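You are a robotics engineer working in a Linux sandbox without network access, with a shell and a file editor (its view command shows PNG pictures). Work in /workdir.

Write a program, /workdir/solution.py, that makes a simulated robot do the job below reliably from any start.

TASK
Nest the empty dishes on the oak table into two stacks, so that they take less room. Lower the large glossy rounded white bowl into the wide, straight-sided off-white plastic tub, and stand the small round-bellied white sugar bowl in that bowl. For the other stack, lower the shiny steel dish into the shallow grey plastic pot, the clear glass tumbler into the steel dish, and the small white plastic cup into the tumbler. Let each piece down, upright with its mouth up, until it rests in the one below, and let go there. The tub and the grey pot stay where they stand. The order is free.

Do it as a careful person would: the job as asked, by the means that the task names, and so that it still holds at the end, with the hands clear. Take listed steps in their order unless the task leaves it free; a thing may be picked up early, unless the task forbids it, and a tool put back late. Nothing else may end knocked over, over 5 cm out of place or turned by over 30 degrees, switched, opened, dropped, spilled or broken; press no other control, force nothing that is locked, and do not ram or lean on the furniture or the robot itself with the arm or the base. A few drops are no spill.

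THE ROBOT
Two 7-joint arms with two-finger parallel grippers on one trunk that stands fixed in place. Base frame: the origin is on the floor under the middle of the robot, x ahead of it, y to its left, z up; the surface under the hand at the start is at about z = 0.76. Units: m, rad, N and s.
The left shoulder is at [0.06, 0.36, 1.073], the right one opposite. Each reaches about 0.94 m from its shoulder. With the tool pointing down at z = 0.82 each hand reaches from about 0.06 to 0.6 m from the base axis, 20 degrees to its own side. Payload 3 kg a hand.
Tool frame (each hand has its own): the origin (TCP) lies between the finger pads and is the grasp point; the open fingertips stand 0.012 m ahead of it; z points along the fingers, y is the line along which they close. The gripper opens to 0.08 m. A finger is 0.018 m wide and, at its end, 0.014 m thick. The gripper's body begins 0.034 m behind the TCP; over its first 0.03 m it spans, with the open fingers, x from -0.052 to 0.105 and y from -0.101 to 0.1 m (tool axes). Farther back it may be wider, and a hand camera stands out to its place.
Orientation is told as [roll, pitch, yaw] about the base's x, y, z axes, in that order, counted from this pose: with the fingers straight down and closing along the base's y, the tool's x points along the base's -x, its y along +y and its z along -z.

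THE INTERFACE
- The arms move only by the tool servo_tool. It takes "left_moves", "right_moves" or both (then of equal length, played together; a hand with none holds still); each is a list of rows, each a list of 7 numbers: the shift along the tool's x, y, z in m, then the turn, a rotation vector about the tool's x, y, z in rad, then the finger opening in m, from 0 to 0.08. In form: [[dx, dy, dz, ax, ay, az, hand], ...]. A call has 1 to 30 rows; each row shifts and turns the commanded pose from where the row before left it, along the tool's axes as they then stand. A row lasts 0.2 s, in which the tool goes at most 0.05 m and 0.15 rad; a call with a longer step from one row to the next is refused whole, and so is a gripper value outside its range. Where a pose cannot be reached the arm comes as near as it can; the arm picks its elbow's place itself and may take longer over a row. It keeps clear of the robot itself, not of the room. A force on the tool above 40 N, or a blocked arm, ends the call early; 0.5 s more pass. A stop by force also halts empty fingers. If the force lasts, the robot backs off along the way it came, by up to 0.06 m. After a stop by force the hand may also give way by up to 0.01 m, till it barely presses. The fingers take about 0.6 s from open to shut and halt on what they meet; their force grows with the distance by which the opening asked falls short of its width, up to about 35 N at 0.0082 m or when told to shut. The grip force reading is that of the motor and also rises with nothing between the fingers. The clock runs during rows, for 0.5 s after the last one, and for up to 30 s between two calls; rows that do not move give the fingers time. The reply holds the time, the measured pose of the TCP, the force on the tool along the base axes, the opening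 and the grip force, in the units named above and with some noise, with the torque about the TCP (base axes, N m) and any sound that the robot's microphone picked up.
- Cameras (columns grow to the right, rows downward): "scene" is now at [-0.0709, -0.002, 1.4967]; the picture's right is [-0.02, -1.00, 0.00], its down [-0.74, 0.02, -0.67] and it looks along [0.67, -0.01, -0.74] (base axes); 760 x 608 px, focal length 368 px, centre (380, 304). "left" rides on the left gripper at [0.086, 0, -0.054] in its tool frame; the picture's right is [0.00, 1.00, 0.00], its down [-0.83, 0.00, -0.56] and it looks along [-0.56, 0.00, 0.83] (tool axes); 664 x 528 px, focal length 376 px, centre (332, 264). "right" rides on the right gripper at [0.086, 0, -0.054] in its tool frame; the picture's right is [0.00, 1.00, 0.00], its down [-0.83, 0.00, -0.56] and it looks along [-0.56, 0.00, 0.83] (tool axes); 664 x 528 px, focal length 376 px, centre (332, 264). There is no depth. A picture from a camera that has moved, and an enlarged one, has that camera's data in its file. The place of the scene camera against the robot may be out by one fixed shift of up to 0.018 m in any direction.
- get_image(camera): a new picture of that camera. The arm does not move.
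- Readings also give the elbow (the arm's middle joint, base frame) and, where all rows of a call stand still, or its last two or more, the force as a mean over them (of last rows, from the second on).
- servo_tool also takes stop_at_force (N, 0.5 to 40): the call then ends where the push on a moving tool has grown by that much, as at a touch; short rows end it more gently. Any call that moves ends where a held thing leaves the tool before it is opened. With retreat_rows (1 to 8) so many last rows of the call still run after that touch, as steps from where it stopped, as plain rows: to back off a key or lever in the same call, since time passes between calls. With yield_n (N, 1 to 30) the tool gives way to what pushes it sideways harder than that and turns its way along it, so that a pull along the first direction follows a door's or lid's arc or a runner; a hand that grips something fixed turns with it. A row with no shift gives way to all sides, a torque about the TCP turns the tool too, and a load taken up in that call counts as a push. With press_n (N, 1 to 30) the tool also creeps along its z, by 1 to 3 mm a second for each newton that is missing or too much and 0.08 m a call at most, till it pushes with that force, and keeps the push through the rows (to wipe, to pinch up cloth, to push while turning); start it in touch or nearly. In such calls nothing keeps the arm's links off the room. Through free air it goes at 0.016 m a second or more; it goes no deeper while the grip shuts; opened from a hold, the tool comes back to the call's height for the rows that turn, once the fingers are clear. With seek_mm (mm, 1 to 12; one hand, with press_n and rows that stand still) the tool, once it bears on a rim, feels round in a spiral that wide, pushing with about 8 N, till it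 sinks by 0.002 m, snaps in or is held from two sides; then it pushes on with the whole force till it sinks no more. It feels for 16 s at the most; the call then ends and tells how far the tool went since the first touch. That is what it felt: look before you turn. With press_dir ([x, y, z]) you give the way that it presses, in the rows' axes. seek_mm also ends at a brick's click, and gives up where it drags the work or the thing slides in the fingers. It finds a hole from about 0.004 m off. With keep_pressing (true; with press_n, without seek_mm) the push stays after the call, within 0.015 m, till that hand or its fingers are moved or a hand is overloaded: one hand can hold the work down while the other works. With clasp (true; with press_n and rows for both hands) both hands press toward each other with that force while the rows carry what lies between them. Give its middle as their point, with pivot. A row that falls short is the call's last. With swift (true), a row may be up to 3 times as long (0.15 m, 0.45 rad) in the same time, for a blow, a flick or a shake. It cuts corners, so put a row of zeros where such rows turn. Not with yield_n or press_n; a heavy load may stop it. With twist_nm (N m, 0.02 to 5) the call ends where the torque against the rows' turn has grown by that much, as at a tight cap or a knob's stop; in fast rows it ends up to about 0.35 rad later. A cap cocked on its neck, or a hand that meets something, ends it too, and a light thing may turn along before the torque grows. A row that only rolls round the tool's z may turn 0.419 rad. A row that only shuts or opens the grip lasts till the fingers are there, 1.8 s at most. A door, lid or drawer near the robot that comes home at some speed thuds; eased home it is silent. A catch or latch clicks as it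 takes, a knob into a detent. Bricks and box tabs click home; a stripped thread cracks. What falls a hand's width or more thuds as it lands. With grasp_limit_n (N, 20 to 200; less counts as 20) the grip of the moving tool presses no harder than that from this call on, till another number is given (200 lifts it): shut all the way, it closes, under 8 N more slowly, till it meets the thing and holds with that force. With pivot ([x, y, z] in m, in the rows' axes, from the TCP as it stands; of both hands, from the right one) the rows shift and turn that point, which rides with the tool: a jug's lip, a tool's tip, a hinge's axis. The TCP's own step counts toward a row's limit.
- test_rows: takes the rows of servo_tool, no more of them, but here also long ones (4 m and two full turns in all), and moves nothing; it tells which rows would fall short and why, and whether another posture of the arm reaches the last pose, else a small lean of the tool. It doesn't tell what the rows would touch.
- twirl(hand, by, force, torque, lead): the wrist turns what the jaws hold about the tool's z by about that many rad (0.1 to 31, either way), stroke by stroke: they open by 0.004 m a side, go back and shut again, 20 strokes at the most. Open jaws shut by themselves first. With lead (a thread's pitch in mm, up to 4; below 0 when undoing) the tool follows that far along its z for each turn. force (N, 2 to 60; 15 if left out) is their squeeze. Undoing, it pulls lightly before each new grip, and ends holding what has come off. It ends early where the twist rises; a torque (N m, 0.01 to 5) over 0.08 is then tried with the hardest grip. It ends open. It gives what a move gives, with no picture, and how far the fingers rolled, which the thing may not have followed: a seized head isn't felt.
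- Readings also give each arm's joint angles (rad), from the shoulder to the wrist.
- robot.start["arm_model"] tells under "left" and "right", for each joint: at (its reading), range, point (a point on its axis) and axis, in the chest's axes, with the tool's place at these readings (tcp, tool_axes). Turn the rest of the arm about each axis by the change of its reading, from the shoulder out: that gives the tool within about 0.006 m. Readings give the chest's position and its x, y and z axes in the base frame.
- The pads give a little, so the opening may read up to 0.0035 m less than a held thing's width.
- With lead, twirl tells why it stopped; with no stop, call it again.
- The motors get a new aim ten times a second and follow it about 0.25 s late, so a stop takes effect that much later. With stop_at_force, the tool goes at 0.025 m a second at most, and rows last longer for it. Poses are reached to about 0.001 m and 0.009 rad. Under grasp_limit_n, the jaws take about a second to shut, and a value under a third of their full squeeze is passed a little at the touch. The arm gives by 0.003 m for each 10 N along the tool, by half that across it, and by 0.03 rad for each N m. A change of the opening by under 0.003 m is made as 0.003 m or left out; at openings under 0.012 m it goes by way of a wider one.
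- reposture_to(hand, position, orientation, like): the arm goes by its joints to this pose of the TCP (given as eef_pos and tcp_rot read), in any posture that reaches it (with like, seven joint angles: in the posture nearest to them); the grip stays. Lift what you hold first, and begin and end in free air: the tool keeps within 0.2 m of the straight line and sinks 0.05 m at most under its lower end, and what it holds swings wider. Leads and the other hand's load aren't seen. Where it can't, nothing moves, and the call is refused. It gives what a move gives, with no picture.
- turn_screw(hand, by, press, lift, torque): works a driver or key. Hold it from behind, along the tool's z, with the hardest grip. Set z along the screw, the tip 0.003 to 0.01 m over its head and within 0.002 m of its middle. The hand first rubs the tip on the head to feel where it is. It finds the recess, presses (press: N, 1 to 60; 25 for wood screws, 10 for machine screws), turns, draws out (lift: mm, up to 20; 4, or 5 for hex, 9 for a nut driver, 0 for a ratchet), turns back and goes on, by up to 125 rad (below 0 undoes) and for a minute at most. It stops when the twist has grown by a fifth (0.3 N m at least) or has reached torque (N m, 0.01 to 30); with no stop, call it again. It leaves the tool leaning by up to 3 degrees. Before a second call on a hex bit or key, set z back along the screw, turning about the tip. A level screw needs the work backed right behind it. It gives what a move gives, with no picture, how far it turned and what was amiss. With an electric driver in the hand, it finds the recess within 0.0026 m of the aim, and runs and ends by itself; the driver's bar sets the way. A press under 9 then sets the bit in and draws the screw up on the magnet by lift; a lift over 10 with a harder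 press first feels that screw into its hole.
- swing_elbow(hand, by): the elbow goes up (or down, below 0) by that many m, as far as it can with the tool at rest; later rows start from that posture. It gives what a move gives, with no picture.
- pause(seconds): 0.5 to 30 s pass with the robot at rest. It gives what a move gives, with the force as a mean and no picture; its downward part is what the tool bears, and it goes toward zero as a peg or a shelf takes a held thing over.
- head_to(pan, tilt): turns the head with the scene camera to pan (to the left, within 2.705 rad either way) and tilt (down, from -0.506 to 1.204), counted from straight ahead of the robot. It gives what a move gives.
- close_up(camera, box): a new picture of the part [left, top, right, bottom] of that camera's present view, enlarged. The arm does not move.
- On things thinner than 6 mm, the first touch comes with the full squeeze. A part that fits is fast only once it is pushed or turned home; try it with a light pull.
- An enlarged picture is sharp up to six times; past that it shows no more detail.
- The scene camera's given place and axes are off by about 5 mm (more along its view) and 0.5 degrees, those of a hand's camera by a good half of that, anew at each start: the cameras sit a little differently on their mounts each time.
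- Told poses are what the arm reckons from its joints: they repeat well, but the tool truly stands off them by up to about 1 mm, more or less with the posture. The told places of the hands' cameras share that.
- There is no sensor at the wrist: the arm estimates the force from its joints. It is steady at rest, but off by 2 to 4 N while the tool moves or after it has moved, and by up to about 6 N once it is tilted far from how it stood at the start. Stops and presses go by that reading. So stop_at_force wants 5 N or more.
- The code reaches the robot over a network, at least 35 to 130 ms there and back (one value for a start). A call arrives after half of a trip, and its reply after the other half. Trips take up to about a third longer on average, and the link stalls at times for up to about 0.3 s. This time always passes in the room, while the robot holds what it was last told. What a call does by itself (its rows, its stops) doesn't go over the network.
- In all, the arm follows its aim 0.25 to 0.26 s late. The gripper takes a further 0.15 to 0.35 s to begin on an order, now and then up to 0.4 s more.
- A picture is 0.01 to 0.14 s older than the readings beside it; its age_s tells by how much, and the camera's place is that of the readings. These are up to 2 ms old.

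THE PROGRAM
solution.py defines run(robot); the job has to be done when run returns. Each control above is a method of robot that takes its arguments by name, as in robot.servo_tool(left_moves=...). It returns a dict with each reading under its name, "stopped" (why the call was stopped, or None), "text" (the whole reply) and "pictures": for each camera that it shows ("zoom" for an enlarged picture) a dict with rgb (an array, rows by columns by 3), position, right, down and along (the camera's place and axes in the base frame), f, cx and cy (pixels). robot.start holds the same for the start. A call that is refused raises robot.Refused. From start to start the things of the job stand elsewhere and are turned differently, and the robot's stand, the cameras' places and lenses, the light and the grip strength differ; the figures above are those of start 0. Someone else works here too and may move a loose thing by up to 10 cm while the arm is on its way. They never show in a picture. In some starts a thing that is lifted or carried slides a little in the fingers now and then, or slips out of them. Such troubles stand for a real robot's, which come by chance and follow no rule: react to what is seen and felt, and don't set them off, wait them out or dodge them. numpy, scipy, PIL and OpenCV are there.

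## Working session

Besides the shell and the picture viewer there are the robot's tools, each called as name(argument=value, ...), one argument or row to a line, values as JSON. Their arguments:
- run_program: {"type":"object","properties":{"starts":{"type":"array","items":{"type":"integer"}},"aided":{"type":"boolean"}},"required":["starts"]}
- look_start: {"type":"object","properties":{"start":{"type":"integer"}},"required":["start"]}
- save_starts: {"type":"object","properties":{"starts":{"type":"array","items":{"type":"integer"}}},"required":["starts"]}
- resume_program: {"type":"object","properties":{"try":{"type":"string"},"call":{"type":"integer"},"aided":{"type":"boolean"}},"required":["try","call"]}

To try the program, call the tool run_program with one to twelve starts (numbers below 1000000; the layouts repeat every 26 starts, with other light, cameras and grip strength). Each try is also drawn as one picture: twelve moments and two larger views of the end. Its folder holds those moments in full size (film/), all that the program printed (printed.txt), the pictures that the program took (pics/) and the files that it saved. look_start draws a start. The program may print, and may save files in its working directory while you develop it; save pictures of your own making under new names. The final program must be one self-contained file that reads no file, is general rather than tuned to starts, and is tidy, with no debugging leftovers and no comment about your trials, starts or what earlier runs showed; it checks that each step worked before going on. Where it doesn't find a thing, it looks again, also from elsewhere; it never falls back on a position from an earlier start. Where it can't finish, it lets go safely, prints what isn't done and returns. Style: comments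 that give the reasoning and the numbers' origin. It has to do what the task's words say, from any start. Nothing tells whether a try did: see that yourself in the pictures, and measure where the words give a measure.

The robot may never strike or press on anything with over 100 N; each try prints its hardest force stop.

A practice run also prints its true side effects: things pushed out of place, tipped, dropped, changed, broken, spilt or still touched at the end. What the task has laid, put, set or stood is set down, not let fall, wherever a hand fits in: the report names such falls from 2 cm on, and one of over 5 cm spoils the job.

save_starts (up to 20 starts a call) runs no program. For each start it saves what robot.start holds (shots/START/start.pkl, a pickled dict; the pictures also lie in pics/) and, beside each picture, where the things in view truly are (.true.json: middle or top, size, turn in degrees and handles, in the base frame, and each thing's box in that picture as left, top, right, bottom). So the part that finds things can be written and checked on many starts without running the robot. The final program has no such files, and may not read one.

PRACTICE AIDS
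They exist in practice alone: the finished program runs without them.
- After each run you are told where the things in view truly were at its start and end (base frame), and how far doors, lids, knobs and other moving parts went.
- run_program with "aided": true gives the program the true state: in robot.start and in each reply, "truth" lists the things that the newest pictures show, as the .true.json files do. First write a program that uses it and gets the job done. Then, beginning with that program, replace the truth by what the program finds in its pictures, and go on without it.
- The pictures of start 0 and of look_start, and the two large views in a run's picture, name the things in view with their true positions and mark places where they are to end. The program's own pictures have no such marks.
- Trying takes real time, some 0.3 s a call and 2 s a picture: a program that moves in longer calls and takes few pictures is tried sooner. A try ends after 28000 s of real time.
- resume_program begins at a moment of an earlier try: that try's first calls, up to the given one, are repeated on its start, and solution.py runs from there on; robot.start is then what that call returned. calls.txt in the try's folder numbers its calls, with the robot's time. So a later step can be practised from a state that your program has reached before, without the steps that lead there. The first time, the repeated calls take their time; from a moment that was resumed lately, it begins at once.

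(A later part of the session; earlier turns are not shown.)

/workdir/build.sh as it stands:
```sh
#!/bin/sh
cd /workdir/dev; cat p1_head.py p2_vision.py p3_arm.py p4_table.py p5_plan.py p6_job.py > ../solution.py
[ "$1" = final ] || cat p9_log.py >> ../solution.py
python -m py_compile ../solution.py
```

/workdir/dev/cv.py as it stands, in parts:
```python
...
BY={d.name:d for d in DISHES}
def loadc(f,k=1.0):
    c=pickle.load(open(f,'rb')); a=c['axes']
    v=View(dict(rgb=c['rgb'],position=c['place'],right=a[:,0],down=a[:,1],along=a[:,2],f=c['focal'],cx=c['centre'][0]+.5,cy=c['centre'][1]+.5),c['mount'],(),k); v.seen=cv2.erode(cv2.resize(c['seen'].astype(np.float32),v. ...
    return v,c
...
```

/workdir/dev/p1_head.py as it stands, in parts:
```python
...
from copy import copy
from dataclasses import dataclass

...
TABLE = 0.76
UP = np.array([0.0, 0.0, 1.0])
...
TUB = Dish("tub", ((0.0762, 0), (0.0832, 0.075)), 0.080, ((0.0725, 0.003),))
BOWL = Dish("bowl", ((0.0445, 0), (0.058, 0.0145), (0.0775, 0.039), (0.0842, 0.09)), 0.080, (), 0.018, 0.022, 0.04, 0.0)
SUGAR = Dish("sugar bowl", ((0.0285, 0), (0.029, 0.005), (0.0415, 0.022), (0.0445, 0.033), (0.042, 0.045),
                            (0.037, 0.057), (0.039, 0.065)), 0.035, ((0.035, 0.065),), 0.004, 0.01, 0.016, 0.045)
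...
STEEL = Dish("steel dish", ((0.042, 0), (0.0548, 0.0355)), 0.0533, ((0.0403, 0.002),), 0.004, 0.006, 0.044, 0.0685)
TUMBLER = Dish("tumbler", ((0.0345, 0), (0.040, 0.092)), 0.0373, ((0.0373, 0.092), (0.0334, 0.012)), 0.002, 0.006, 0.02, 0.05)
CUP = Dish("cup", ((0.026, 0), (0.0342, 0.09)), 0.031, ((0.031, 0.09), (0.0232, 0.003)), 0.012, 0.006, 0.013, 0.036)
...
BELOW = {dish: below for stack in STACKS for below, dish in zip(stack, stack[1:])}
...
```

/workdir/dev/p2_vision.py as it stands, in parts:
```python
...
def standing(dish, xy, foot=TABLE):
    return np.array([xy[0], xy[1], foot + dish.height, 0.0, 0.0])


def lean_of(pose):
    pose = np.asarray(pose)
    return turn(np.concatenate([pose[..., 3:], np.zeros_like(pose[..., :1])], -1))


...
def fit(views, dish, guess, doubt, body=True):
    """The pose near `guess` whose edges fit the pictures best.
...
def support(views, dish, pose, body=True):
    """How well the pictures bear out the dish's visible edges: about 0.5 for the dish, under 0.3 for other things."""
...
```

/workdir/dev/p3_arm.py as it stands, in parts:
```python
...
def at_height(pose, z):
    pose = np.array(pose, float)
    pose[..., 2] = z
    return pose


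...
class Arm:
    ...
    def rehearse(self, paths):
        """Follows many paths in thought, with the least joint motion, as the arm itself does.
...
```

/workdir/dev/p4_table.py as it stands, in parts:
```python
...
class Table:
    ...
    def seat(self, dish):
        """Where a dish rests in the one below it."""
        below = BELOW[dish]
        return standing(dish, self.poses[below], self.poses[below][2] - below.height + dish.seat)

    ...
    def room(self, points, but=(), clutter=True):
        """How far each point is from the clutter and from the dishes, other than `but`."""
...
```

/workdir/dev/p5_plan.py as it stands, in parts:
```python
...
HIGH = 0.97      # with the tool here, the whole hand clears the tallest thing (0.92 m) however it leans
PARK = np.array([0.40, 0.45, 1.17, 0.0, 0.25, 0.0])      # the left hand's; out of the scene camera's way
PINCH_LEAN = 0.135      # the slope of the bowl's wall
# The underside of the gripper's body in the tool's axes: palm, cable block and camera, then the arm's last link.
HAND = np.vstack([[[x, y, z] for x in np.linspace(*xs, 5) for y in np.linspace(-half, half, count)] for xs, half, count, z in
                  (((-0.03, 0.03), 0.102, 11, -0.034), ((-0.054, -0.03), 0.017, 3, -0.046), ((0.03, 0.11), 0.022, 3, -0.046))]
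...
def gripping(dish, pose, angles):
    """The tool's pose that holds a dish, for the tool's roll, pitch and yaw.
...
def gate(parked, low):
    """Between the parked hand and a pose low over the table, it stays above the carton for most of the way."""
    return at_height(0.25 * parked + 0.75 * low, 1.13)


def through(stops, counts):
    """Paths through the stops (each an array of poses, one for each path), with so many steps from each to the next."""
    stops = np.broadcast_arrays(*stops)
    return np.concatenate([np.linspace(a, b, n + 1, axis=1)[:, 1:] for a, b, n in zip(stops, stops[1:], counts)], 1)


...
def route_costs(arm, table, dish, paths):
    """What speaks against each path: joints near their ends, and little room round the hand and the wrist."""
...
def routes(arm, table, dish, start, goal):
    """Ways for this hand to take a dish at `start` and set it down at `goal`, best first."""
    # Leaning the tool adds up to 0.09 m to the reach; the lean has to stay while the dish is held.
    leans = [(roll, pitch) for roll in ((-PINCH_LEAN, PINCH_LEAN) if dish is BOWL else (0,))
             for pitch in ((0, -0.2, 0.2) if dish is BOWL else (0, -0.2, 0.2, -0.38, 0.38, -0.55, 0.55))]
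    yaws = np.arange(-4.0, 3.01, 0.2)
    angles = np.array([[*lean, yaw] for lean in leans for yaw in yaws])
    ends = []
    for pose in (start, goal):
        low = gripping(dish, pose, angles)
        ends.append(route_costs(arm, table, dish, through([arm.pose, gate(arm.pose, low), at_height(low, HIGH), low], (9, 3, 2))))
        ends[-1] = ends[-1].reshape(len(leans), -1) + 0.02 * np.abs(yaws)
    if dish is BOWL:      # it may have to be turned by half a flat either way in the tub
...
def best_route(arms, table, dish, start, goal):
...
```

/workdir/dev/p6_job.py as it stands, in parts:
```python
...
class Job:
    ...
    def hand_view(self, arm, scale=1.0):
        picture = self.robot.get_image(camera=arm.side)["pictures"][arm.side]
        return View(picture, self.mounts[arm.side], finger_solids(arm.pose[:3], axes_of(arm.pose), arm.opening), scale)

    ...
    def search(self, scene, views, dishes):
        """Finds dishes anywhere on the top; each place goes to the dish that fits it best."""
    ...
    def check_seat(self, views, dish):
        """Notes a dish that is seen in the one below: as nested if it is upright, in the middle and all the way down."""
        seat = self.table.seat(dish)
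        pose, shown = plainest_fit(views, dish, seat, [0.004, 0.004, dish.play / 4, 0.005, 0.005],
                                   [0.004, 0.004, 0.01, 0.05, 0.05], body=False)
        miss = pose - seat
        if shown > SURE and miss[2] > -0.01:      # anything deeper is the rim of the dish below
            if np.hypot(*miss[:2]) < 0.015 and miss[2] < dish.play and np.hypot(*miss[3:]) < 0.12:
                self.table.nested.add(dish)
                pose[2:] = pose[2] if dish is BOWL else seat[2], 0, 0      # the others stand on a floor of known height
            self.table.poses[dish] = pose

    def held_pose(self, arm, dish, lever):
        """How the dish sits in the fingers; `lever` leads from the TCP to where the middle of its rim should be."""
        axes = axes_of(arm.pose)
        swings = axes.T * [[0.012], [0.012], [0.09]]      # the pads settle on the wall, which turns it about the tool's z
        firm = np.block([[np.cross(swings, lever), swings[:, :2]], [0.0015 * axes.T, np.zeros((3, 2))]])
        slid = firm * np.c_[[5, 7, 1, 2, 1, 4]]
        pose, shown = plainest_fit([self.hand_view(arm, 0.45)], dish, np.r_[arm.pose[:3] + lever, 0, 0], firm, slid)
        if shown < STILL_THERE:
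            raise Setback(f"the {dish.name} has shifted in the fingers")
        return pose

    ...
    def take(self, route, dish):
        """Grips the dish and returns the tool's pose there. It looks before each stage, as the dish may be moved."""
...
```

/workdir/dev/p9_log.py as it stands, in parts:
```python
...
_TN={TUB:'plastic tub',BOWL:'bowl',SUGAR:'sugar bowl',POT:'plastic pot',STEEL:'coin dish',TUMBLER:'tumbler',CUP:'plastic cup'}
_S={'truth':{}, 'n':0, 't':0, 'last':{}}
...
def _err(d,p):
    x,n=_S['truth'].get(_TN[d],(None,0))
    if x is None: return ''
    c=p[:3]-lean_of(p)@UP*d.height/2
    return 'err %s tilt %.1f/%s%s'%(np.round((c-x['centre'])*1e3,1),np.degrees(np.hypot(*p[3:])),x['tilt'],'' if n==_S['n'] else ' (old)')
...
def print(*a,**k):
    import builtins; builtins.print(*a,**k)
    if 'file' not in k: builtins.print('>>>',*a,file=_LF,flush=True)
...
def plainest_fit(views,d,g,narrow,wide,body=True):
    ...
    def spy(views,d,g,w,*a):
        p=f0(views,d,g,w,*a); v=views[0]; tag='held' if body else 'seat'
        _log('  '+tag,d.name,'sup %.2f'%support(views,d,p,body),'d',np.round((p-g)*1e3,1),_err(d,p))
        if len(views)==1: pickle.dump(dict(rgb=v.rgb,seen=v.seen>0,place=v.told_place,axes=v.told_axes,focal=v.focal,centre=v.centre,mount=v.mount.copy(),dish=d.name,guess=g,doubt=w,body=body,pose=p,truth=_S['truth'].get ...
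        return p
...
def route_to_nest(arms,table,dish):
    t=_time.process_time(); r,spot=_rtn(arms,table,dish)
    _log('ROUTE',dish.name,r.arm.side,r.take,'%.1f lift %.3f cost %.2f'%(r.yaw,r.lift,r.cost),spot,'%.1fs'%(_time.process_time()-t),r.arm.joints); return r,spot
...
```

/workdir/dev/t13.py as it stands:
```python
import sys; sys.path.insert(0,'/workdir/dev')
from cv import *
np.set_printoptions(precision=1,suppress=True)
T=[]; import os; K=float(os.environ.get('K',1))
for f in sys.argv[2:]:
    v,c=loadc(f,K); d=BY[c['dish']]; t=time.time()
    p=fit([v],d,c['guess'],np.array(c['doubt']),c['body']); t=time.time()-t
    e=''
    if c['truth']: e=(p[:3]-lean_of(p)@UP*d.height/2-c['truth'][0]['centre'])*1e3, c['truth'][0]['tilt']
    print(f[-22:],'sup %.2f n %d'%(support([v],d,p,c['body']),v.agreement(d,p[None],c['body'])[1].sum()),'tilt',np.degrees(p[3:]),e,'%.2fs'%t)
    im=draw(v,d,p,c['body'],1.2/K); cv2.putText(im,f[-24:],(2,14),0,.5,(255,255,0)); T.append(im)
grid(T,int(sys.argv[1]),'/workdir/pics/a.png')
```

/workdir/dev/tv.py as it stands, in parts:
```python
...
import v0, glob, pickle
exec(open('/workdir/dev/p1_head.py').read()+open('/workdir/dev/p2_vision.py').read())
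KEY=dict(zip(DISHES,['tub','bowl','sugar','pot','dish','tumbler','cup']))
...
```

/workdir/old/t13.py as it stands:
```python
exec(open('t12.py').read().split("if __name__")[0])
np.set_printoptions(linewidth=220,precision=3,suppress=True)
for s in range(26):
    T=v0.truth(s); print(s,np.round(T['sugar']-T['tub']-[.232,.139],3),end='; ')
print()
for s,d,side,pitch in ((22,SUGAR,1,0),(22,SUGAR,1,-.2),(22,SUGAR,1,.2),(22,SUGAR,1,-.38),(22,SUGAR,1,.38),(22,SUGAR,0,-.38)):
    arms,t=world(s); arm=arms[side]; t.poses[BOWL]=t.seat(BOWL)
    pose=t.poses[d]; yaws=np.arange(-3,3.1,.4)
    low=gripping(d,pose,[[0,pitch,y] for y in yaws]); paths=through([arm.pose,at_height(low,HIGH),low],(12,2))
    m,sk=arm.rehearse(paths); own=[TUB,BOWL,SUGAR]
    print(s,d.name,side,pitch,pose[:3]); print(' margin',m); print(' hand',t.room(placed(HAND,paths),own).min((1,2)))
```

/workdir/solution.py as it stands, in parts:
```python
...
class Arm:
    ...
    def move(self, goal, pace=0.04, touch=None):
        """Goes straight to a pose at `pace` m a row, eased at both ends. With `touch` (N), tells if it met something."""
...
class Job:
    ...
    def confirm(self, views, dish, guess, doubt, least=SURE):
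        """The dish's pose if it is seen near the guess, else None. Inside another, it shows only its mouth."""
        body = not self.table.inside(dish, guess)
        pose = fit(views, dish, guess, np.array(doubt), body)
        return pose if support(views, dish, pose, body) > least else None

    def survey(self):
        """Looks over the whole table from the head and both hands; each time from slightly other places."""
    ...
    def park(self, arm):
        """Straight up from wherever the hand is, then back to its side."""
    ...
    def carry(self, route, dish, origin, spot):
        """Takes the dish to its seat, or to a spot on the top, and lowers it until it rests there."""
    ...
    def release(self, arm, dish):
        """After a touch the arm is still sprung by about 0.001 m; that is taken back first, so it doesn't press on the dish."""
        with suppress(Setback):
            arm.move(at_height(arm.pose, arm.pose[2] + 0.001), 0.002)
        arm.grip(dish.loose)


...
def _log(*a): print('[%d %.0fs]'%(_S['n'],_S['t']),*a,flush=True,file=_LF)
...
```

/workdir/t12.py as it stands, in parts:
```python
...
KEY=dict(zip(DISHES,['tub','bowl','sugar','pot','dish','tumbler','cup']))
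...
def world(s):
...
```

```bash
cd /workdir && cat dev/cv.py | head -30; cat > t17.py <<'EOF'
import sys; sys.path.insert(0,'/workdir/dev')
from cv import *
import collections
R=collections.defaultdict(list); rng=np.random.default_rng(0)
for f in sorted(glob.glob('runs/01[67]*/c*held*.pkl')+glob.glob('runs/023*/c*held*.pkl')):
    v,c=loadc(f,1); d=BY[c['dish']]; wide=np.array(c['doubt']); firm=wide/np.c_[[5,7,1,2,1,4]]
    p0=fit([v],d,c['guess'],firm)
    for tag,w in (('none',np.zeros(6)),('z3',[0,0,0,0,0,.5]),('z6',[0,0,0,0,0,1.]),('rot4',[0,.83,0,0,0,0]),('rot8',[0,1.66,0,0,0,0])):
        g=c['guess']+np.array(w)*rng.choice([-1,1] if 'rot' in tag else [-1])@wide
        ps=[fit([v],d,g,x) for x in (firm,wide)]; s=[support([v],d,p) for p in ps]
        R[d.name,tag].append((s[0],s[1]-s[0],*[1e3*np.linalg.norm((p-p0)[:3]) for p in ps],*[np.degrees(np.hypot(*(p-p0)[3:])) for p in ps]))
for k in sorted(R):
    a=np.array(R[k]); q=lambda x:'%5.2f %5.2f %5.2f'%tuple(np.percentile(x,[0,50,100]))
    print('%-11s %-5s n%d firm %s | gain %s | mm firm %.1f wide %.1f | deg firm %.1f wide %.1f'%(*k,len(a),q(a[:,0]),q(a[:,1]),*np.median(a[:,2:],0)))
EOF
python t17.py; python dev/t13.py 2 runs/023_start232/c037_held_bowl.pkl runs/017_start220/c0*held_bowl.pkl
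```

```text
import sys,time,pickle,glob; sys.path.insert(0,'/workdir/dev')
exec(''.join(open(f'/workdir/dev/{f}.py').read() for f in ('p1_head','p2_vision')))
BY={d.name:d for d in DISHES}
def loadc(f,k=1.0):
    c=pickle.load(open(f,'rb')); a=c['axes']
    v=View(dict(rgb=c['rgb'],position=c['place'],right=a[:,0],down=a[:,1],along=a[:,2],f=c['focal'],cx=c['centre'][0]+.5,cy=c['centre'][1]+.5),c['mount'],(),k); v.seen=cv2.erode(cv2.resize(c['seen'].astype(np.float32),v.tones.shape[1::-1],interpolation=cv2.INTER_NEAREST),np.ones((3,3)) if k<1 else np.ones((1,1)),borderValue=0)
    return v,c
def draw(v,d,pose,body=True,k=1.6):
    im=cv2.resize((v.rgb[...,::-1]*(0.55+0.45*v.seen[...,None])).astype(np.uint8),None,fx=k,fy=k)
    px,_=v.trace(d,pose[None],body); ag,_=v.agreement(d,pose[None],body)
    for q,a in zip(px[0],ag[0]): cv2.circle(im,tuple(np.round(np.clip((q+.5)*k,-1e4,1e4)).astype(int)),1,(0,255,0) if a>.3 else (0,0,255),-1)
    return im
def grid(tiles,cols,out):
    tiles=[cv2.resize(t,tiles[0].shape[1::-1]) for t in tiles]
    while len(tiles)%cols: tiles.append(tiles[0]*0)
    cv2.imwrite(out,np.vstack([np.hstack(tiles[i:i+cols]) for i in range(0,len(tiles),cols)]))
if __name__=='__main__':
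    T=[]
    for f in sys.argv[2:]:
        v,c=loadc(f); im=draw(v,BY[c['dish']],c['pose'],c['body'],1.2); cv2.putText(im,f[-24:],(2,14),0,.5,(255,255,0)); T.append(im)
    grid(T,int(sys.argv[1]),'/workdir/pics/a.png')
bowl        none  n22 firm  0.36  0.45  0.52 | gain -0.08  0.01  0.09 | mm firm 0.0 wide 3.5 | deg firm 0.0 wide 2.6
bowl        rot4  n22 firm  0.28  0.36  0.50 | gain -0.04  0.07  0.21 | mm firm 2.8 wide 4.5 | deg firm 3.2 wide 1.9
bowl        rot8  n22 firm  0.18  0.24  0.35 | gain -0.06  0.20  0.28 | mm firm 2.7 wide 4.2 | deg firm 7.3 wide 3.0
bowl        z3    n22 firm  0.37  0.46  0.54 | gain -0.09  0.00  0.04 | mm firm 2.3 wide 2.7 | deg firm 0.8 wide 2.0
bowl        z6    n22 firm  0.39  0.45  0.53 | gain -0.06  0.02  0.15 | mm firm 4.7 wide 2.4 | deg firm 1.0 wide 2.0
cup         none  n21 firm  0.35  0.45  0.50 | gain -0.01 -0.00  0.01 | mm firm 0.0 wide 0.4 | deg firm 0.0 wide 0.3
cup         rot4  n21 firm  0.24  0.36  0.42 | gain  0.01  0.07  0.19 | mm firm 2.0 wide 0.5 | deg firm 1.9 wide 0.3
cup         rot8  n21 firm  0.11  0.15  0.44 | gain  0.03  0.24  0.34 | mm firm 3.7 wide 0.4 | deg firm 7.4 wide 0.3
cup         z3    n21 firm  0.35  0.45  0.49 | gain -0.02 -0.00  0.01 | mm firm 0.4 wide 0.5 | deg firm 0.3 wide 0.2
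cup         z6    n21 firm  0.34  0.44  0.50 | gain -0.02  0.00  0.04 | mm firm 0.7 wide 0.6 | deg firm 0.3 wide 0.3
steel dish  none  n21 firm  0.43  0.48  0.53 | gain -0.02  0.00  0.02 | mm firm 0.0 wide 0.3 | deg firm 0.0 wide 0.3
steel dish  rot4  n21 firm  0.29  0.45  0.51 | gain -0.01  0.02  0.17 | mm firm 0.7 wide 0.4 | deg firm 1.0 wide 0.4
steel dish  rot8  n21 firm  0.13  0.19  0.29 | gain  0.18  0.26  0.36 | mm firm 3.5 wide 0.3 | deg firm 7.2 wide 0.3
steel dish  z3    n21 firm  0.42  0.48  0.52 | gain -0.01 -0.00  0.03 | mm firm 0.3 wide 0.3 | deg firm 0.2 wide 0.4
steel dish  z6    n21 firm  0.40  0.48  0.51 | gain -0.03 -0.00  0.06 | mm firm 0.3 wide 0.3 | deg firm 0.3 wide 0.3
sugar bowl  none  n36 firm  0.34  0.42  0.57 | gain -0.06 -0.00  0.05 | mm firm 0.0 wide 0.5 | deg firm 0.0 wide 0.5
sugar bowl  rot4  n36 firm  0.23  0.36  0.49 | gain -0.04  0.07  0.23 | mm firm 1.8 wide 0.4 | deg firm 3.3 wide 0.5
sugar bowl  rot8  n36 firm  0.19  0.28  0.39 | gain  0.07  0.14  0.23 | mm firm 3.5 wide 0.5 | deg firm 7.5 wide 0.8
sugar bowl  z3    n36 firm  0.35  0.42  0.57 | gain -0.05 -0.00  0.05 | mm firm 0.4 wide 0.3 | deg firm 0.4 wide 0.5
sugar bowl  z6    n36 firm  0.30  0.42  0.56 | gain -0.05 -0.00  0.18 | mm firm 0.5 wide 0.5 | deg firm 0.6 wide 0.7
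tumbler     none  n21 firm  0.47  0.50  0.54 | gain -0.04 -0.00  0.02 | mm firm 0.0 wide 0.4 | deg firm 0.0 wide 0.3
tumbler     rot4  n21 firm  0.28  0.45  0.52 | gain -0.00  0.06  0.20 | mm firm 2.8 wide 0.5 | deg firm 2.0 wide 0.3
tumbler     rot8  n21 firm  0.20  0.27  0.43 | gain  0.04  0.18  0.30 | mm firm 4.2 wide 0.6 | deg firm 6.8 wide 0.4
tumbler     z3    n21 firm  0.45  0.50  0.54 | gain -0.09 -0.00  0.02 | mm firm 0.5 wide 0.7 | deg firm 0.3 wide 0.4
tumbler     z6    n21 firm  0.33  0.50  0.54 | gain -0.11 -0.00  0.14 | mm firm 0.9 wide 0.6 | deg firm 0.3 wide 0.3
232/c037_held_bowl.pkl sup 0.49 n 55 tilt [3.3 3.5] (array([ 0. , -1.2, -6.9]), 2) 0.03s
220/c036_held_bowl.pkl sup 0.43 n 63 tilt [3.2 2.7] (array([-1.1, -0.4, -6.9]), 1) 0.03s
```

View /workdir/pics/a.png

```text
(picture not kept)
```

```bash
cd /workdir
cat > t18.py <<'EOF'
import sys; sys.path.insert(0,'/workdir/dev')
from cv import *
from dataclasses import replace
runs=lambda p:sorted(glob.glob('runs/01[67]*/'+p)+glob.glob('runs/023*/'+p))
H=[loadc(f,1) for f in runs('c*held_bowl.pkl')]; C=[loadc(f,1) for f in runs('c???_bowl.pkl')]; S=[loadc(f,1) for f in runs('c*seat_bowl.pkl')]
err=lambda d,p,c:(p[:3]-lean_of(p)@UP*d.height/2-c['truth'][0]['centre'])*1e3
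for rings in ((),((.079,.09),),((.080,.09),),((.0805,.09),),((.081,.09),),((.080,.0893),)):
    d=replace(BOWL,rings=rings,mouth=rings[0][0] if rings else .08); a=[]
    for v,c in H:
        wide=np.array(c['doubt']); ps=[fit([v],d,c['guess'],x) for x in (wide/np.c_[[5,7,1,2,1,4]],wide)]; s=[support([v],d,p) for p in ps]
        a.append((s[0],s[1]-s[0],*[np.hypot(*err(d,p,c)[:2]) for p in ps],*[err(d,p,c)[2] for p in ps],*[np.degrees(np.hypot(*p[3:])) for p in ps]))
    a=np.array(a); print(rings); print('  held: sup min %.2f med %.2f gain max %.2f | xy max %.1f/%.1f | z med %.1f/%.1f min %.1f/%.1f | tilt max %.1f/%.1f'%(a[:,0].min(),np.median(a[:,0]),a[:,1].max(),*a[:,2:4].max(0),*np.median(a[:,4:6],0),*a[:,4:6].min(0),*a[:,6:].max(0)))
    b=[]
    for v,c in C:
        if np.hypot(*err(d,c['guess'],c)[:2])>10: continue
        p=fit([v],d,c['guess'],np.array(c['doubt']),c['body']); b.append((support([v],d,p,c['body']),np.hypot(*err(d,p,c)[:2])))
    b=np.array(b); print('  confirm: sup',np.percentile(b[:,0],[0,10,50]).round(2),'xy',np.percentile(b[:,1],[50,90,100]).round(1),end='')
    b=[]
    for v,c in S:
        p=fit([v],d,c['guess'],np.array([.004,.004,.0055,.005,.005]),False); b.append((support([v],d,p,False),abs(err(d,p,c)[2])))
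    b=np.array(b); print('  seat: sup',np.percentile(b[:,0],[0,10,50]).round(2),'z',np.percentile(b[:,1],[50,90,100]).round(1))
EOF
python t18.py
```

```text
()
  held: sup min 0.36 med 0.45 gain max 0.09 | xy max 4.9/2.5 | z med -1.4/-3.8 min -3.1/-11.9 | tilt max 2.1/5.4
  confirm: sup [0.35 0.46 0.52] xy [1.  1.8 5.2]  seat: sup [0.3  0.42 0.48] z [0.8 1.3 1.5]
((0.079, 0.09),)
  held: sup min 0.33 med 0.35 gain max 0.04 | xy max 2.9/4.9 | z med -2.4/-10.1 min -4.4/-15.7 | tilt max 2.0/4.5
  confirm: sup [0.27 0.31 0.35] xy [1.  1.7 2.3]  seat: sup [0.19 0.28 0.3 ] z [0.7 3.7 5.8]
((0.08, 0.09),)
  held: sup min 0.42 med 0.45 gain max 0.01 | xy max 2.5/3.3 | z med -1.9/-4.3 min -3.5/-7.8 | tilt max 2.5/3.8
  confirm: sup [0.26 0.32 0.36] xy [1.  1.7 2.4]  seat: sup [0.25 0.3  0.31] z [0.8 3.6 4.7]
((0.0805, 0.09),)
  held: sup min 0.43 med 0.46 gain max 0.02 | xy max 2.1/5.1 | z med -1.4/-1.8 min -3.0/-6.5 | tilt max 2.1/5.0
  confirm: sup [0.26 0.31 0.36] xy [1.1 1.7 2.4]  seat: sup [0.22 0.3  0.32] z [0.8 4.1 4.6]
((0.081, 0.09),)
  held: sup min 0.40 med 0.43 gain max 0.03 | xy max 2.6/2.3 | z med -1.2/-0.9 min -3.3/-5.3 | tilt max 2.2/3.1
  confirm: sup [0.24 0.3  0.35] xy [1.  1.6 3.3]  seat: sup [0.22 0.29 0.31] z [1.  3.8 3.8]
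((0.08, 0.0893),)
  held: sup min 0.37 med 0.45 gain max 0.07 | xy max 5.1/2.5 | z med -1.3/-3.8 min -3.3/-7.9 | tilt max 2.5/4.6
  confirm: sup [0.26 0.32 0.38] xy [1.  1.7 5.2]  seat: sup [0.26 0.29 0.31] z [0.8 1.8 4.2]
```

```bash
cd /workdir && python - <<'EOF'
def edit(p,*pairs):
    s=open(p).read()
    for a,b in pairs:
        assert s.count(a)==1,(p,s.count(a),a); s=s.replace(a,b)
    open(p,'w').write(s)
edit('dev/p1_head.py',("import dataclass","import dataclass, replace"),("(0.0842, 0.09)), 0.080, ()","(0.0842, 0.09)), 0.0808, ()"))
edit('dev/p6_job.py',
 ("        pose, shown = plainest_fit([self.hand_view(arm, 0.45)], dish, np.r_","""        if dish is BOWL:      # from this near, the inner edge of its lip shows too
            dish = replace(dish, rings=((dish.mouth, dish.height),))
        pose, shown = plainest_fit([self.hand_view(arm, 0.45)], dish, np.r_"""),
 ("miss[2] > -0.01: ","miss[2] > -0.02: "))
edit('dev/p9_log.py',("    x,n=_S['truth'].get(_TN[d],(None,0))","    x,n=_S['truth'].get(_TN.get(d,'bowl'),(None,0))"),
 ("doubt=w,body=body,pose=p,truth=_S['truth'].get(_TN[d]))","doubt=w,body=body,pose=p,truth=_S['truth'].get(_TN.get(d,'bowl')))"))
EOF
./build.sh; cat t12.py; python - <<'EOF'
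import glob,re,numpy as np
for f in sorted(glob.glob('/workdir/runs/01[5-7]*/log.txt')+glob.glob('/workdir/runs/023*/log.txt')):
    L=open(f).read().split('\n')
    for i,l in enumerate(L):
        if l.endswith('NO') and re.search(r'confirm .* 1 sup',l):
            name=re.search(r'confirm (.*?) 1 sup',l)[1]; P=lambda x:np.array([float(v) for v in re.search(r'\] +[\w ]+ \[(.*?)\]',x)[1].split()][:2])
            g=[x for x in L[:i] if re.search(r'\]     '+name+r' \[',x)]; h=[x for x in L[i:] if re.search(r'\]     '+name+r' \[',x)]
            if g and h: print(f[-16:-8],name,P(g[-1]),(P(h[0])-P(g[-1])).round(3), L[i-1].split()[3:7])
EOF
```

```text
import sys,time,pickle; sys.path.insert(0,'/workdir/dev'); import v0
exec(''.join(open(f'/workdir/dev/{f}.py').read() for f in ('p1_head','p2_vision','p3_arm','p4_table','p5_plan')))
KEY=dict(zip(DISHES,['tub','bowl','sugar','pot','dish','tumbler','cup']))
class R: pass
Arm.can_follow=lambda s,p:True
def world(s):
    r=R(); r.start=pickle.load(open(f'/workdir/shots/{s}/start.pkl','rb')); arms=[Arm(r,h) for h in SIDE]
    for a in arms:
        q=a.joints[None]
        for p in np.linspace(a.pose,mirrored(PARK,a.side),30):
            for _ in range(2):
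                pl,ax,pts,sp=a.forward(q); e=np.hstack([p[:3]-pl,Rotation.from_matrix(axes_of(p)@ax.transpose(0,2,1)).as_rotvec()])
                J=np.concatenate([np.cross(sp,pl[:,None]-pts),sp],2)[0].T; q=q+np.linalg.pinv(J)@e[0]
        a.joints=q[0]; a.pose=mirrored(PARK,a.side)
    T=v0.truth(s); t=Table(); t.poses={d:standing(d,T[KEY[d]]) for d in DISHES}
    c=CORNER+CELL*np.moveaxis(np.indices(CELLS),0,-1); rel=c[...,:2]-T['tub']; solid=(rel[...,0]>.11)&(rel[...,1]<-.02)&(c[...,2]<1.08)
    for o,r_,z in (((.232,.139),.034,.93),((.215,.026),.07,.93),((.51,.13),.035,.91),((.52,.24),.015,.86),((.63,.44),.1,.93)): solid|=(np.linalg.norm(rel-o,axis=-1)<r_)&(c[...,2]<z)
    t.clutter=CELL*(distance_transform_edt(~solid)-.5); rel=rel[:,:,0]; t.inland=CELL*distance_transform_edt((rel[...,0]>-.22)&(rel[...,1]>-.05)&(rel[...,1]<.82))
    return arms,t
if __name__=='__main__':
  for s in range(26):
    arms,t=world(s); t0=time.process_time(); out=[]
    for d in BELOW:
        for _ in range(2):
            try: r,spot=route_to_nest(arms,t,d)
            except Setback as e: out.append(KEY[d][:3]+':FAIL'); t.poses[d]=t.seat(d); t.nested.add(d); break
            out.append('%s:%s p%+.1f y%+.1f>%+.1f h%.2f c%.1f%s'%(KEY[d][:3],r.arm.side[0],r.take[1],r.take[2],r.yaw,r.lift,r.cost,'' if spot is None else ' VIA'))
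            t.poses[d]=t.seat(d) if spot is None else spot
            if spot is None: t.nested.add(d); break
    print(s,' | '.join(out),'%.0fs'%(time.process_time()-t0),flush=True)
start209 bowl [ 0.6187 -0.1627] [0.053 0.016] ['r', '[', '0.664', '-0.095']
start210 sugar bowl [0.8725 0.01  ] [ 0.    -0.001] ['l', '[', '0.868', '0.008']
start210 sugar bowl [0.8727 0.0094] [-0. -0.] ['l', '[', '0.868', '0.008']
start210 sugar bowl [0.8726 0.0093] [-0.     0.001] ['l', '[', '0.868', '0.008']
start210 sugar bowl [0.8722 0.0098] [ 0.    -0.001] ['l', '[', '0.868', '0.008']
start210 sugar bowl [0.8726 0.0093] [-0.  0.] ['l', '[', '0.868', '0.008']
start212 sugar bowl [0.8047 0.0275] [-0.244 -0.123] ['r', '[', '0.579', '-0.03']
start212 bowl [ 0.4299 -0.3415] [0.    0.001] ['sugar', 'bowl', '1', 'sup']
start213 bowl [ 0.5992 -0.081 ] [-0.012 -0.053] ['l', '[', '0.599', '-0.001']
start214 sugar bowl [0.7612 0.116 ] [ 0.048 -0.017] ['l', '[0.76', '0.116', '0.847']
start215 sugar bowl [ 0.7669 -0.0846] [-0.095  0.012] ['r', '[', '0.767', '-0.084']
start218 bowl [ 0.5443 -0.1926] [ 0.046 -0.066] ['r', '[', '0.575', '-0.117']
start219 tumbler [0.3783 0.1841] [ 0.043 -0.084] ['r', '[0.377', '0.183', '0.874']
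start223 sugar bowl [ 0.8125 -0.0025] [-0.157 -0.024] ['r', '[', '0.581', '-0.03']
start224 bowl [ 0.5125 -0.1849] [0.041 0.03 ] ['l', '[', '0.569', '-0.129']
start226 steel dish [0.7595 0.3074] [ 0.025 -0.083] ['l', '[', '0.759', '0.307']
start230 tumbler [0.503  0.1996] [-0.037  0.056] ['l', '[0.503', '0.199', '0.874']
start232 sugar bowl [ 0.879  -0.2413] [-0.026  0.057] ['r', '[', '0.877', '-0.241']
```

```bash
cd /workdir && cat > t19.py <<'EOF'
import sys; A=sys.argv[1:]; src=open('t12.py').read().split("if __name__")[0]; exec(src)
for s in range(int(A[0]),26,2):
    rng=np.random.default_rng(s)
    for d,n in ((BOWL,2),(SUGAR,6),(STEEL,3),(TUMBLER,2),(CUP,3)):
        k=0
        for _ in range(60):
            if k==n: break
            arms,t=world(s) if _==0 else (arms,t)
            if _==0:
                for e in BELOW:
                    if e is d: break
                    t.poses[e]=t.seat(e); t.nested.add(e)
                base=dict(t.poses)
            t.poses=dict(base); a=rng.uniform(0,6.283); xy=base[d][:2]+rng.uniform(.05,.1)*np.array([np.cos(a),np.sin(a)])
            if t.room(np.r_[xy,.78][None],[d])[0]<d.radius+.015: continue
            k+=1; t.poses[d]=standing(d,xy); out=[]
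            for _2 in range(3):
                try: r,spot=route_to_nest(arms,t,d)
                except Setback as e: out.append('FAIL'); break
                out.append('%s p%+.2f h%.2f c%.1f'%(r.arm.side[0],r.take[1],r.lift,r.cost))
                if spot is None: break
                t.poses[d]=spot
            print(s,KEY[d],xy.round(3),'reach %.2f'%min(np.linalg.norm(np.r_[xy,TABLE+d.height]-[.06,y,1.073]) for y in(.36,-.36)),'tubrel',(xy-base[TUB][:2]).round(2),out,flush=True)
EOF
(OMP_NUM_THREADS=1 python t19.py 0 > /tmp/d0.txt 2>&1 &  OMP_NUM_THREADS=1 python t19.py 1 > /tmp/d1.txt 2>&1; wait); cat /tmp/d0.txt /tmp/d1.txt | wc -l; grep -h FAIL /tmp/d?.txt
```

```text
Still running in the background as job /tmp/bash_jobs.1000/8db105b8b289 (pid 6395).
```

```bash
cd /workdir && cat /tmp/d0.txt /tmp/d1.txt | wc -l; grep -h FAIL /tmp/d?.txt; echo; cat /tmp/d?.txt | grep -E "h0.9[3-9]|c[4-9]\.|c[1-9][0-9]" | cut -c1-130 | head -30;  cat /tmp/d?.txt | grep -v FAIL | grep sugar | sort -k6 -t' ' | awk '{for(i=1;i<=NF;i++) if($i=="reach") print $(i+1)}' | sort | tail -5 | tr '\n' ' '
```

```text
416
2 sugar [ 0.939 -0.047] reach 0.97 tubrel [0.41 0.24] ['FAIL']
2 sugar [0.913 0.043] reach 0.94 tubrel [0.38 0.33] ['FAIL']
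14 sugar [0.906 0.069] reach 0.93 tubrel [0.38 0.56] ['FAIL']
22 sugar [ 0.833 -0.203] reach 0.83 tubrel [0.4  0.09] ['FAIL']
9 sugar [ 0.94  -0.061] reach 0.96 tubrel [0.46 0.33] ['FAIL']
9 sugar [ 0.96 -0.07] reach 0.98 tubrel [0.48 0.32] ['FAIL']
9 sugar [ 0.958 -0.082] reach 0.97 tubrel [0.48 0.31] ['FAIL']
13 sugar [0.93  0.106] reach 0.94 tubrel [0.45 0.5 ] ['FAIL']
13 sugar [0.897 0.006] reach 0.94 tubrel [0.42 0.4 ] ['FAIL']
13 sugar [0.897 0.001] reach 0.94 tubrel [0.42 0.39] ['FAIL']
15 sugar [0.906 0.009] reach 0.95 tubrel [0.48 0.35] ['FAIL']
17 sugar [ 0.905 -0.035] reach 0.94 tubrel [0.43 0.35] ['FAIL']
17 sugar [ 0.888 -0.023] reach 0.93 tubrel [0.41 0.37] ['FAIL']
17 sugar [ 0.976 -0.053] reach 1.00 tubrel [0.5  0.34] ['FAIL']
17 sugar [ 0.916 -0.148] reach 0.92 tubrel [0.44 0.24] ['FAIL']
19 sugar [ 0.9  -0.04] reach 0.93 tubrel [0.42 0.4 ] ['FAIL']
19 sugar [0.937 0.051] reach 0.96 tubrel [0.46 0.49] ['FAIL']
21 sugar [0.939 0.013] reach 0.98 tubrel [0.41 0.45] ['FAIL']
21 sugar [ 0.931 -0.051] reach 0.96 tubrel [0.4  0.39] ['FAIL']
21 sugar [ 0.943 -0.003] reach 0.98 tubrel [0.41 0.44] ['FAIL']

0 sugar [ 0.795 -0.244] reach 0.78 tubrel [0.37 0.1 ] ['r p+0.20 h0.95 c5.5', 'r p+0.00 h0.90 c0.9']
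0 sugar [ 0.736 -0.088] reach 0.77 tubrel [0.31 0.25] ['r p+0.00 h0.95 c2.4']
4 sugar [ 0.751 -0.014] reach 0.81 tubrel [0.32 0.33] ['r p+0.00 h0.95 c1.9']
10 sugar [ 0.746 -0.173] reach 0.75 tubrel [0.27 0.32] ['r p+0.00 h0.93 c0.7']
10 sugar [ 0.81  -0.148] reach 0.82 tubrel [0.33 0.34] ['r p+0.00 h0.95 c1.6']
12 sugar [ 0.764 -0.188] reach 0.77 tubrel [0.29 0.3 ] ['r p+0.00 h0.95 c1.2']
16 sugar [ 0.767 -0.037] reach 0.82 tubrel [0.34 0.35] ['r p+0.00 h0.95 c2.0']
16 sugar [ 0.779 -0.059] reach 0.82 tubrel [0.35 0.33] ['r p+0.00 h0.95 c2.0']
16 sugar [ 0.751 -0.006] reach 0.81 tubrel [0.32 0.38] ['r p+0.00 h0.93 c1.4']
20 sugar [ 0.773 -0.253] reach 0.76 tubrel [0.34 0.14] ['r p-0.20 h0.95 c4.1', 'r p+0.00 h0.90 c0.9']
20 sugar [ 0.758 -0.234] reach 0.75 tubrel [0.33 0.16] ['r p-0.20 h0.95 c3.6', 'r p+0.00 h0.90 c0.9']
20 sugar [ 0.781 -0.134] reach 0.80 tubrel [0.35 0.26] ['r p+0.00 h0.95 c2.1']
20 sugar [ 0.817 -0.231] reach 0.81 tubrel [0.39 0.16] ['r p+0.00 h0.95 c1.2', 'r p+0.00 h0.90 c0.9']
20 sugar [ 0.772 -0.137] reach 0.79 tubrel [0.34 0.25] ['r p+0.00 h0.95 c2.1']
22 sugar [ 0.732 -0.091] reach 0.77 tubrel [0.3 0.2] ['l p-0.55 h0.93 c2.1', 'l p+0.00 h0.90 c0.2']
7 sugar [ 0.727 -0.118] reach 0.75 tubrel [0.25 0.27] ['r p+0.00 h0.95 c1.8']
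15 sugar [ 0.721 -0.035] reach 0.78 tubrel [0.29 0.31] ['r p+0.00 h0.95 c1.9']
23 sugar [ 0.806 -0.22 ] reach 0.80 tubrel [0.33 0.17] ['r p+0.00 h0.95 c5.0']
23 sugar [ 0.763 -0.114] reach 0.78 tubrel [0.28 0.28] ['r p+0.00 h0.95 c1.3']
23 sugar [ 0.903 -0.139] reach 0.91 tubrel [0.42 0.25] ['r p-0.55 h0.79 c4.0', 'r p+0.00 h0.90 c0.2']
25 sugar [ 0.855 -0.326] reach 0.83 tubrel [0.38 0.11] ['r p+0.20 h0.94 c3.9', 'r p+0.00 h0.90 c0.3']
25 sugar [ 0.791 -0.16 ] reach 0.80 tubrel [0.31 0.28] ['r p+0.00 h0.95 c1.4']
0.91 0.91 0.91 0.91 0.92 
```

```bash
cd /workdir
cat > t20.py <<'EOF'
exec(open('t12.py').read().split("if __name__")[0])
import re
for l in open('/tmp/d0.txt').readlines()+open('/tmp/d1.txt').readlines():
    if 'FAIL' not in l: continue
    s=int(l.split()[0]); xy=[float(x) for x in re.search(r'\[(.*?)\]',l)[1].split()]
    arms,t=world(s); t.poses[BOWL]=t.seat(BOWL); t.poses[SUGAR]=standing(SUGAR,xy); out=[]
    for p in (.55,.68,.8,.95):
        ang=np.array([[0,q,y] for q in (p,-p) for y in np.arange(-4,3.01,.2)]); low=gripping(SUGAR,t.poses[SUGAR],ang); best=(-1,0)
        for arm in arms:
            paths=through([arm.pose,gate(arm.pose,low),at_height(low,HIGH),low],(9,3,2)); m,_=arm.rehearse(paths); c=route_costs(arm,t,SUGAR,paths)
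            best=max(best,(m.max(),c.min()))
        out.append('%.2f/%.1f'%best)
    print(s,re.search(r'reach \S+',l)[0],out)
EOF
python t20.py | sort -k3
```

```text
22 reach 0.83 ['0.80/inf', '0.79/inf', '0.78/inf', '0.77/inf']
17 reach 0.92 ['0.25/inf', '0.39/inf', '0.45/inf', '0.43/1.5']
19 reach 0.93 ['-0.08/inf', '0.16/0.6', '0.26/0.3', '0.28/0.3']
14 reach 0.93 ['0.00/inf', '0.23/0.4', '0.31/0.2', '0.33/0.1']
17 reach 0.93 ['0.02/inf', '0.24/0.3', '0.32/0.2', '0.34/0.1']
13 reach 0.94 ['-0.08/inf', '0.03/inf', '0.09/0.9', '0.14/1.3']
2 reach 0.94 ['-0.10/inf', '-0.00/inf', '0.05/inf', '0.11/0.8']
13 reach 0.94 ['-0.10/inf', '-0.01/inf', '0.14/0.7', '0.18/0.6']
13 reach 0.94 ['-0.11/inf', '-0.00/inf', '0.04/inf', '0.10/1.5']
17 reach 0.94 ['-0.11/inf', '0.02/inf', '0.16/0.6', '0.19/0.5']
15 reach 0.95 ['-1.00/inf', '0.02/inf', '0.07/inf', '0.03/inf']
19 reach 0.96 ['-1.00/inf', '-1.00/inf', '-1.00/inf', '-1.00/inf']
9 reach 0.96 ['-1.00/inf', '-1.00/inf', '-1.00/inf', '0.04/inf']
21 reach 0.96 ['-1.00/inf', '-1.00/inf', '0.03/inf', '0.00/inf']
2 reach 0.97 ['-1.00/inf', '-1.00/inf', '-1.00/inf', '-1.00/inf']
9 reach 0.97 ['-1.00/inf', '-1.00/inf', '-1.00/inf', '-1.00/inf']
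21 reach 0.98 ['-1.00/inf', '-1.00/inf', '-1.00/inf', '-1.00/inf']
21 reach 0.98 ['-1.00/inf', '-1.00/inf', '-1.00/inf', '-1.00/inf']
9 reach 0.98 ['-1.00/inf', '-1.00/inf', '-1.00/inf', '-1.00/inf']
17 reach 1.00 ['-1.00/inf', '-1.00/inf', '-1.00/inf', '-1.00/inf']
```

```bash
cd /workdir && python - <<'EOF'
def edit(p,*pairs):
    s=open(p).read()
    for a,b in pairs:
        assert s.count(a)==1,(p,s.count(a),a); s=s.replace(a,b)
    open(p,'w').write(s)
edit('dev/p5_plan.py',
 ("PINCH_LEAN = 0.135      # the slope of the bowl's wall\n","PINCH_LEAN = 0.135      # the slope of the bowl's wall\nPITCHES = (0, -0.2, 0.2, -0.38, 0.38, -0.55, 0.55)      # leaning the tool adds up to 0.09 m to the reach\n"),
 ("    # Leaning the tool adds up to 0.09 m to the reach; the lean has to stay while the dish is held.\n","    # The tool's roll and pitch have to stay while the dish is held, or it would lean too.\n"),
 ("((0, -0.2, 0.2) if dish is BOWL else (0, -0.2, 0.2, -0.38, 0.38, -0.55, 0.55))","(PITCHES[:3] if dish is BOWL else PITCHES)"))
EOF
./build.sh; cat >> solution.py <<'EOF'

def _run(robot):
    global PITCHES
    job=Job(robot); robot.head_to(pan=0.0,tilt=0.85); job.survey(); t=job.table
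    for p in (-.7,.7,-.8,.8,-.9,.9):
        PITCHES=(p,); start=t.poses[SUGAR].copy(); spot=start+[0,.005,0,0,0]
        try:
            route=best_route(job.arms,t,SUGAR,start,spot)
            if route is None: print(p,'no route'); continue
            _log('ROUTE sugar',route.arm.side,route.take,'%.1f lift %.3f cost %.2f'%(route.yaw,route.lift,route.cost),spot)
            arm,origin=route.arm,job.take(route,SUGAR)
            try: job.carry(route,SUGAR,origin,spot)
            finally: job.release(arm,SUGAR)
            arm.move(at_height(arm.pose,HIGH),.02); t.poses[SUGAR]=spot; job.confirm([job.hand_view(arm,.6)],SUGAR,spot,(.003,.003,.001,0,0)); job.park(arm)
        except Setback as e: print(p,e); job.survey()
EOF
```

```text
(no output)
```

run_program(
  starts=[227],
  aided=true,
)

```text
start 227: the program ran to its end; ended at 299 s after 160 calls; force stops 0; side effects: none; picture: runs/024_start227/film.png
truly, at the start (base frame, m): bowl middle [0.674, -0.151, 0.805], turned -95.0 degrees; white tub top [0.479, -0.44, 0.763], turned -90.0 degrees; sugar bowl middle [0.885, 0.035, 0.792], turned 127.0 degrees; desk bowl top [0.674, -0.151, 0.764], turned -95.0 degrees; coin dish middle [0.582, 0.32, 0.778], turned 110.0 degrees; shelf lid top [0.708, 0.102, 0.764], turned -172.0 degrees; tumbler middle [0.326, 0.226, 0.806], turned 44.0 degrees; coin dish top [0.582, 0.32, 0.762], turned 110.0 degrees; plastic cup middle [0.446, 0.025, 0.805], turned 45.0 degrees; cleaner bottle middle [0.711, -0.301, 0.84], turned -80.0 degrees; big carton left flap middle [0.8, -0.526, 1.035], turned to 140.8 degrees (shut 0.0, open 260.0); silver tinsel bag middle [0.694, -0.414, 0.817]; small speaker middle [0.62, -0.508, 0.815], turned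 -90.0 degrees; plastic tub middle [0.479, -0.44, 0.798], turned -90.0 degrees
truly, at the end (base frame, m): bowl middle [0.674, -0.151, 0.805], turned -95.0 degrees; white tub top [0.479, -0.44, 0.763], turned -90.0 degrees; sugar bowl middle [0.888, 0.061, 0.792], turned 127.0 degrees; coin dish middle [0.582, 0.32, 0.778], turned 110.0 degrees; shelf lid top [0.708, 0.102, 0.764], turned -172.0 degrees; tumbler middle [0.326, 0.226, 0.806], turned 44.0 degrees; coin dish top [0.582, 0.32, 0.762], turned 110.0 degrees; plastic cup middle [0.446, 0.025, 0.805], turned 45.0 degrees; plastic tub middle [0.479, -0.44, 0.798], turned -90.0 degrees; small speaker middle [0.62, -0.508, 0.815], turned -90.0 degrees; screwdriver middle [0.347, -0.315, 0.768], turned -86.0 degrees; big carton left flap middle [0.8, -0.526, 1.035], turned to 140.8 degrees (shut 0.0, open 260.0)
truly, parts that move: big carton left flap turns from 0 (shut) to 260 (open) degrees: 140.8 at the start, 140.8 to 140.8 on the way, 140.8 at the end
-0.9 the sugar bowl isn't where it was
```

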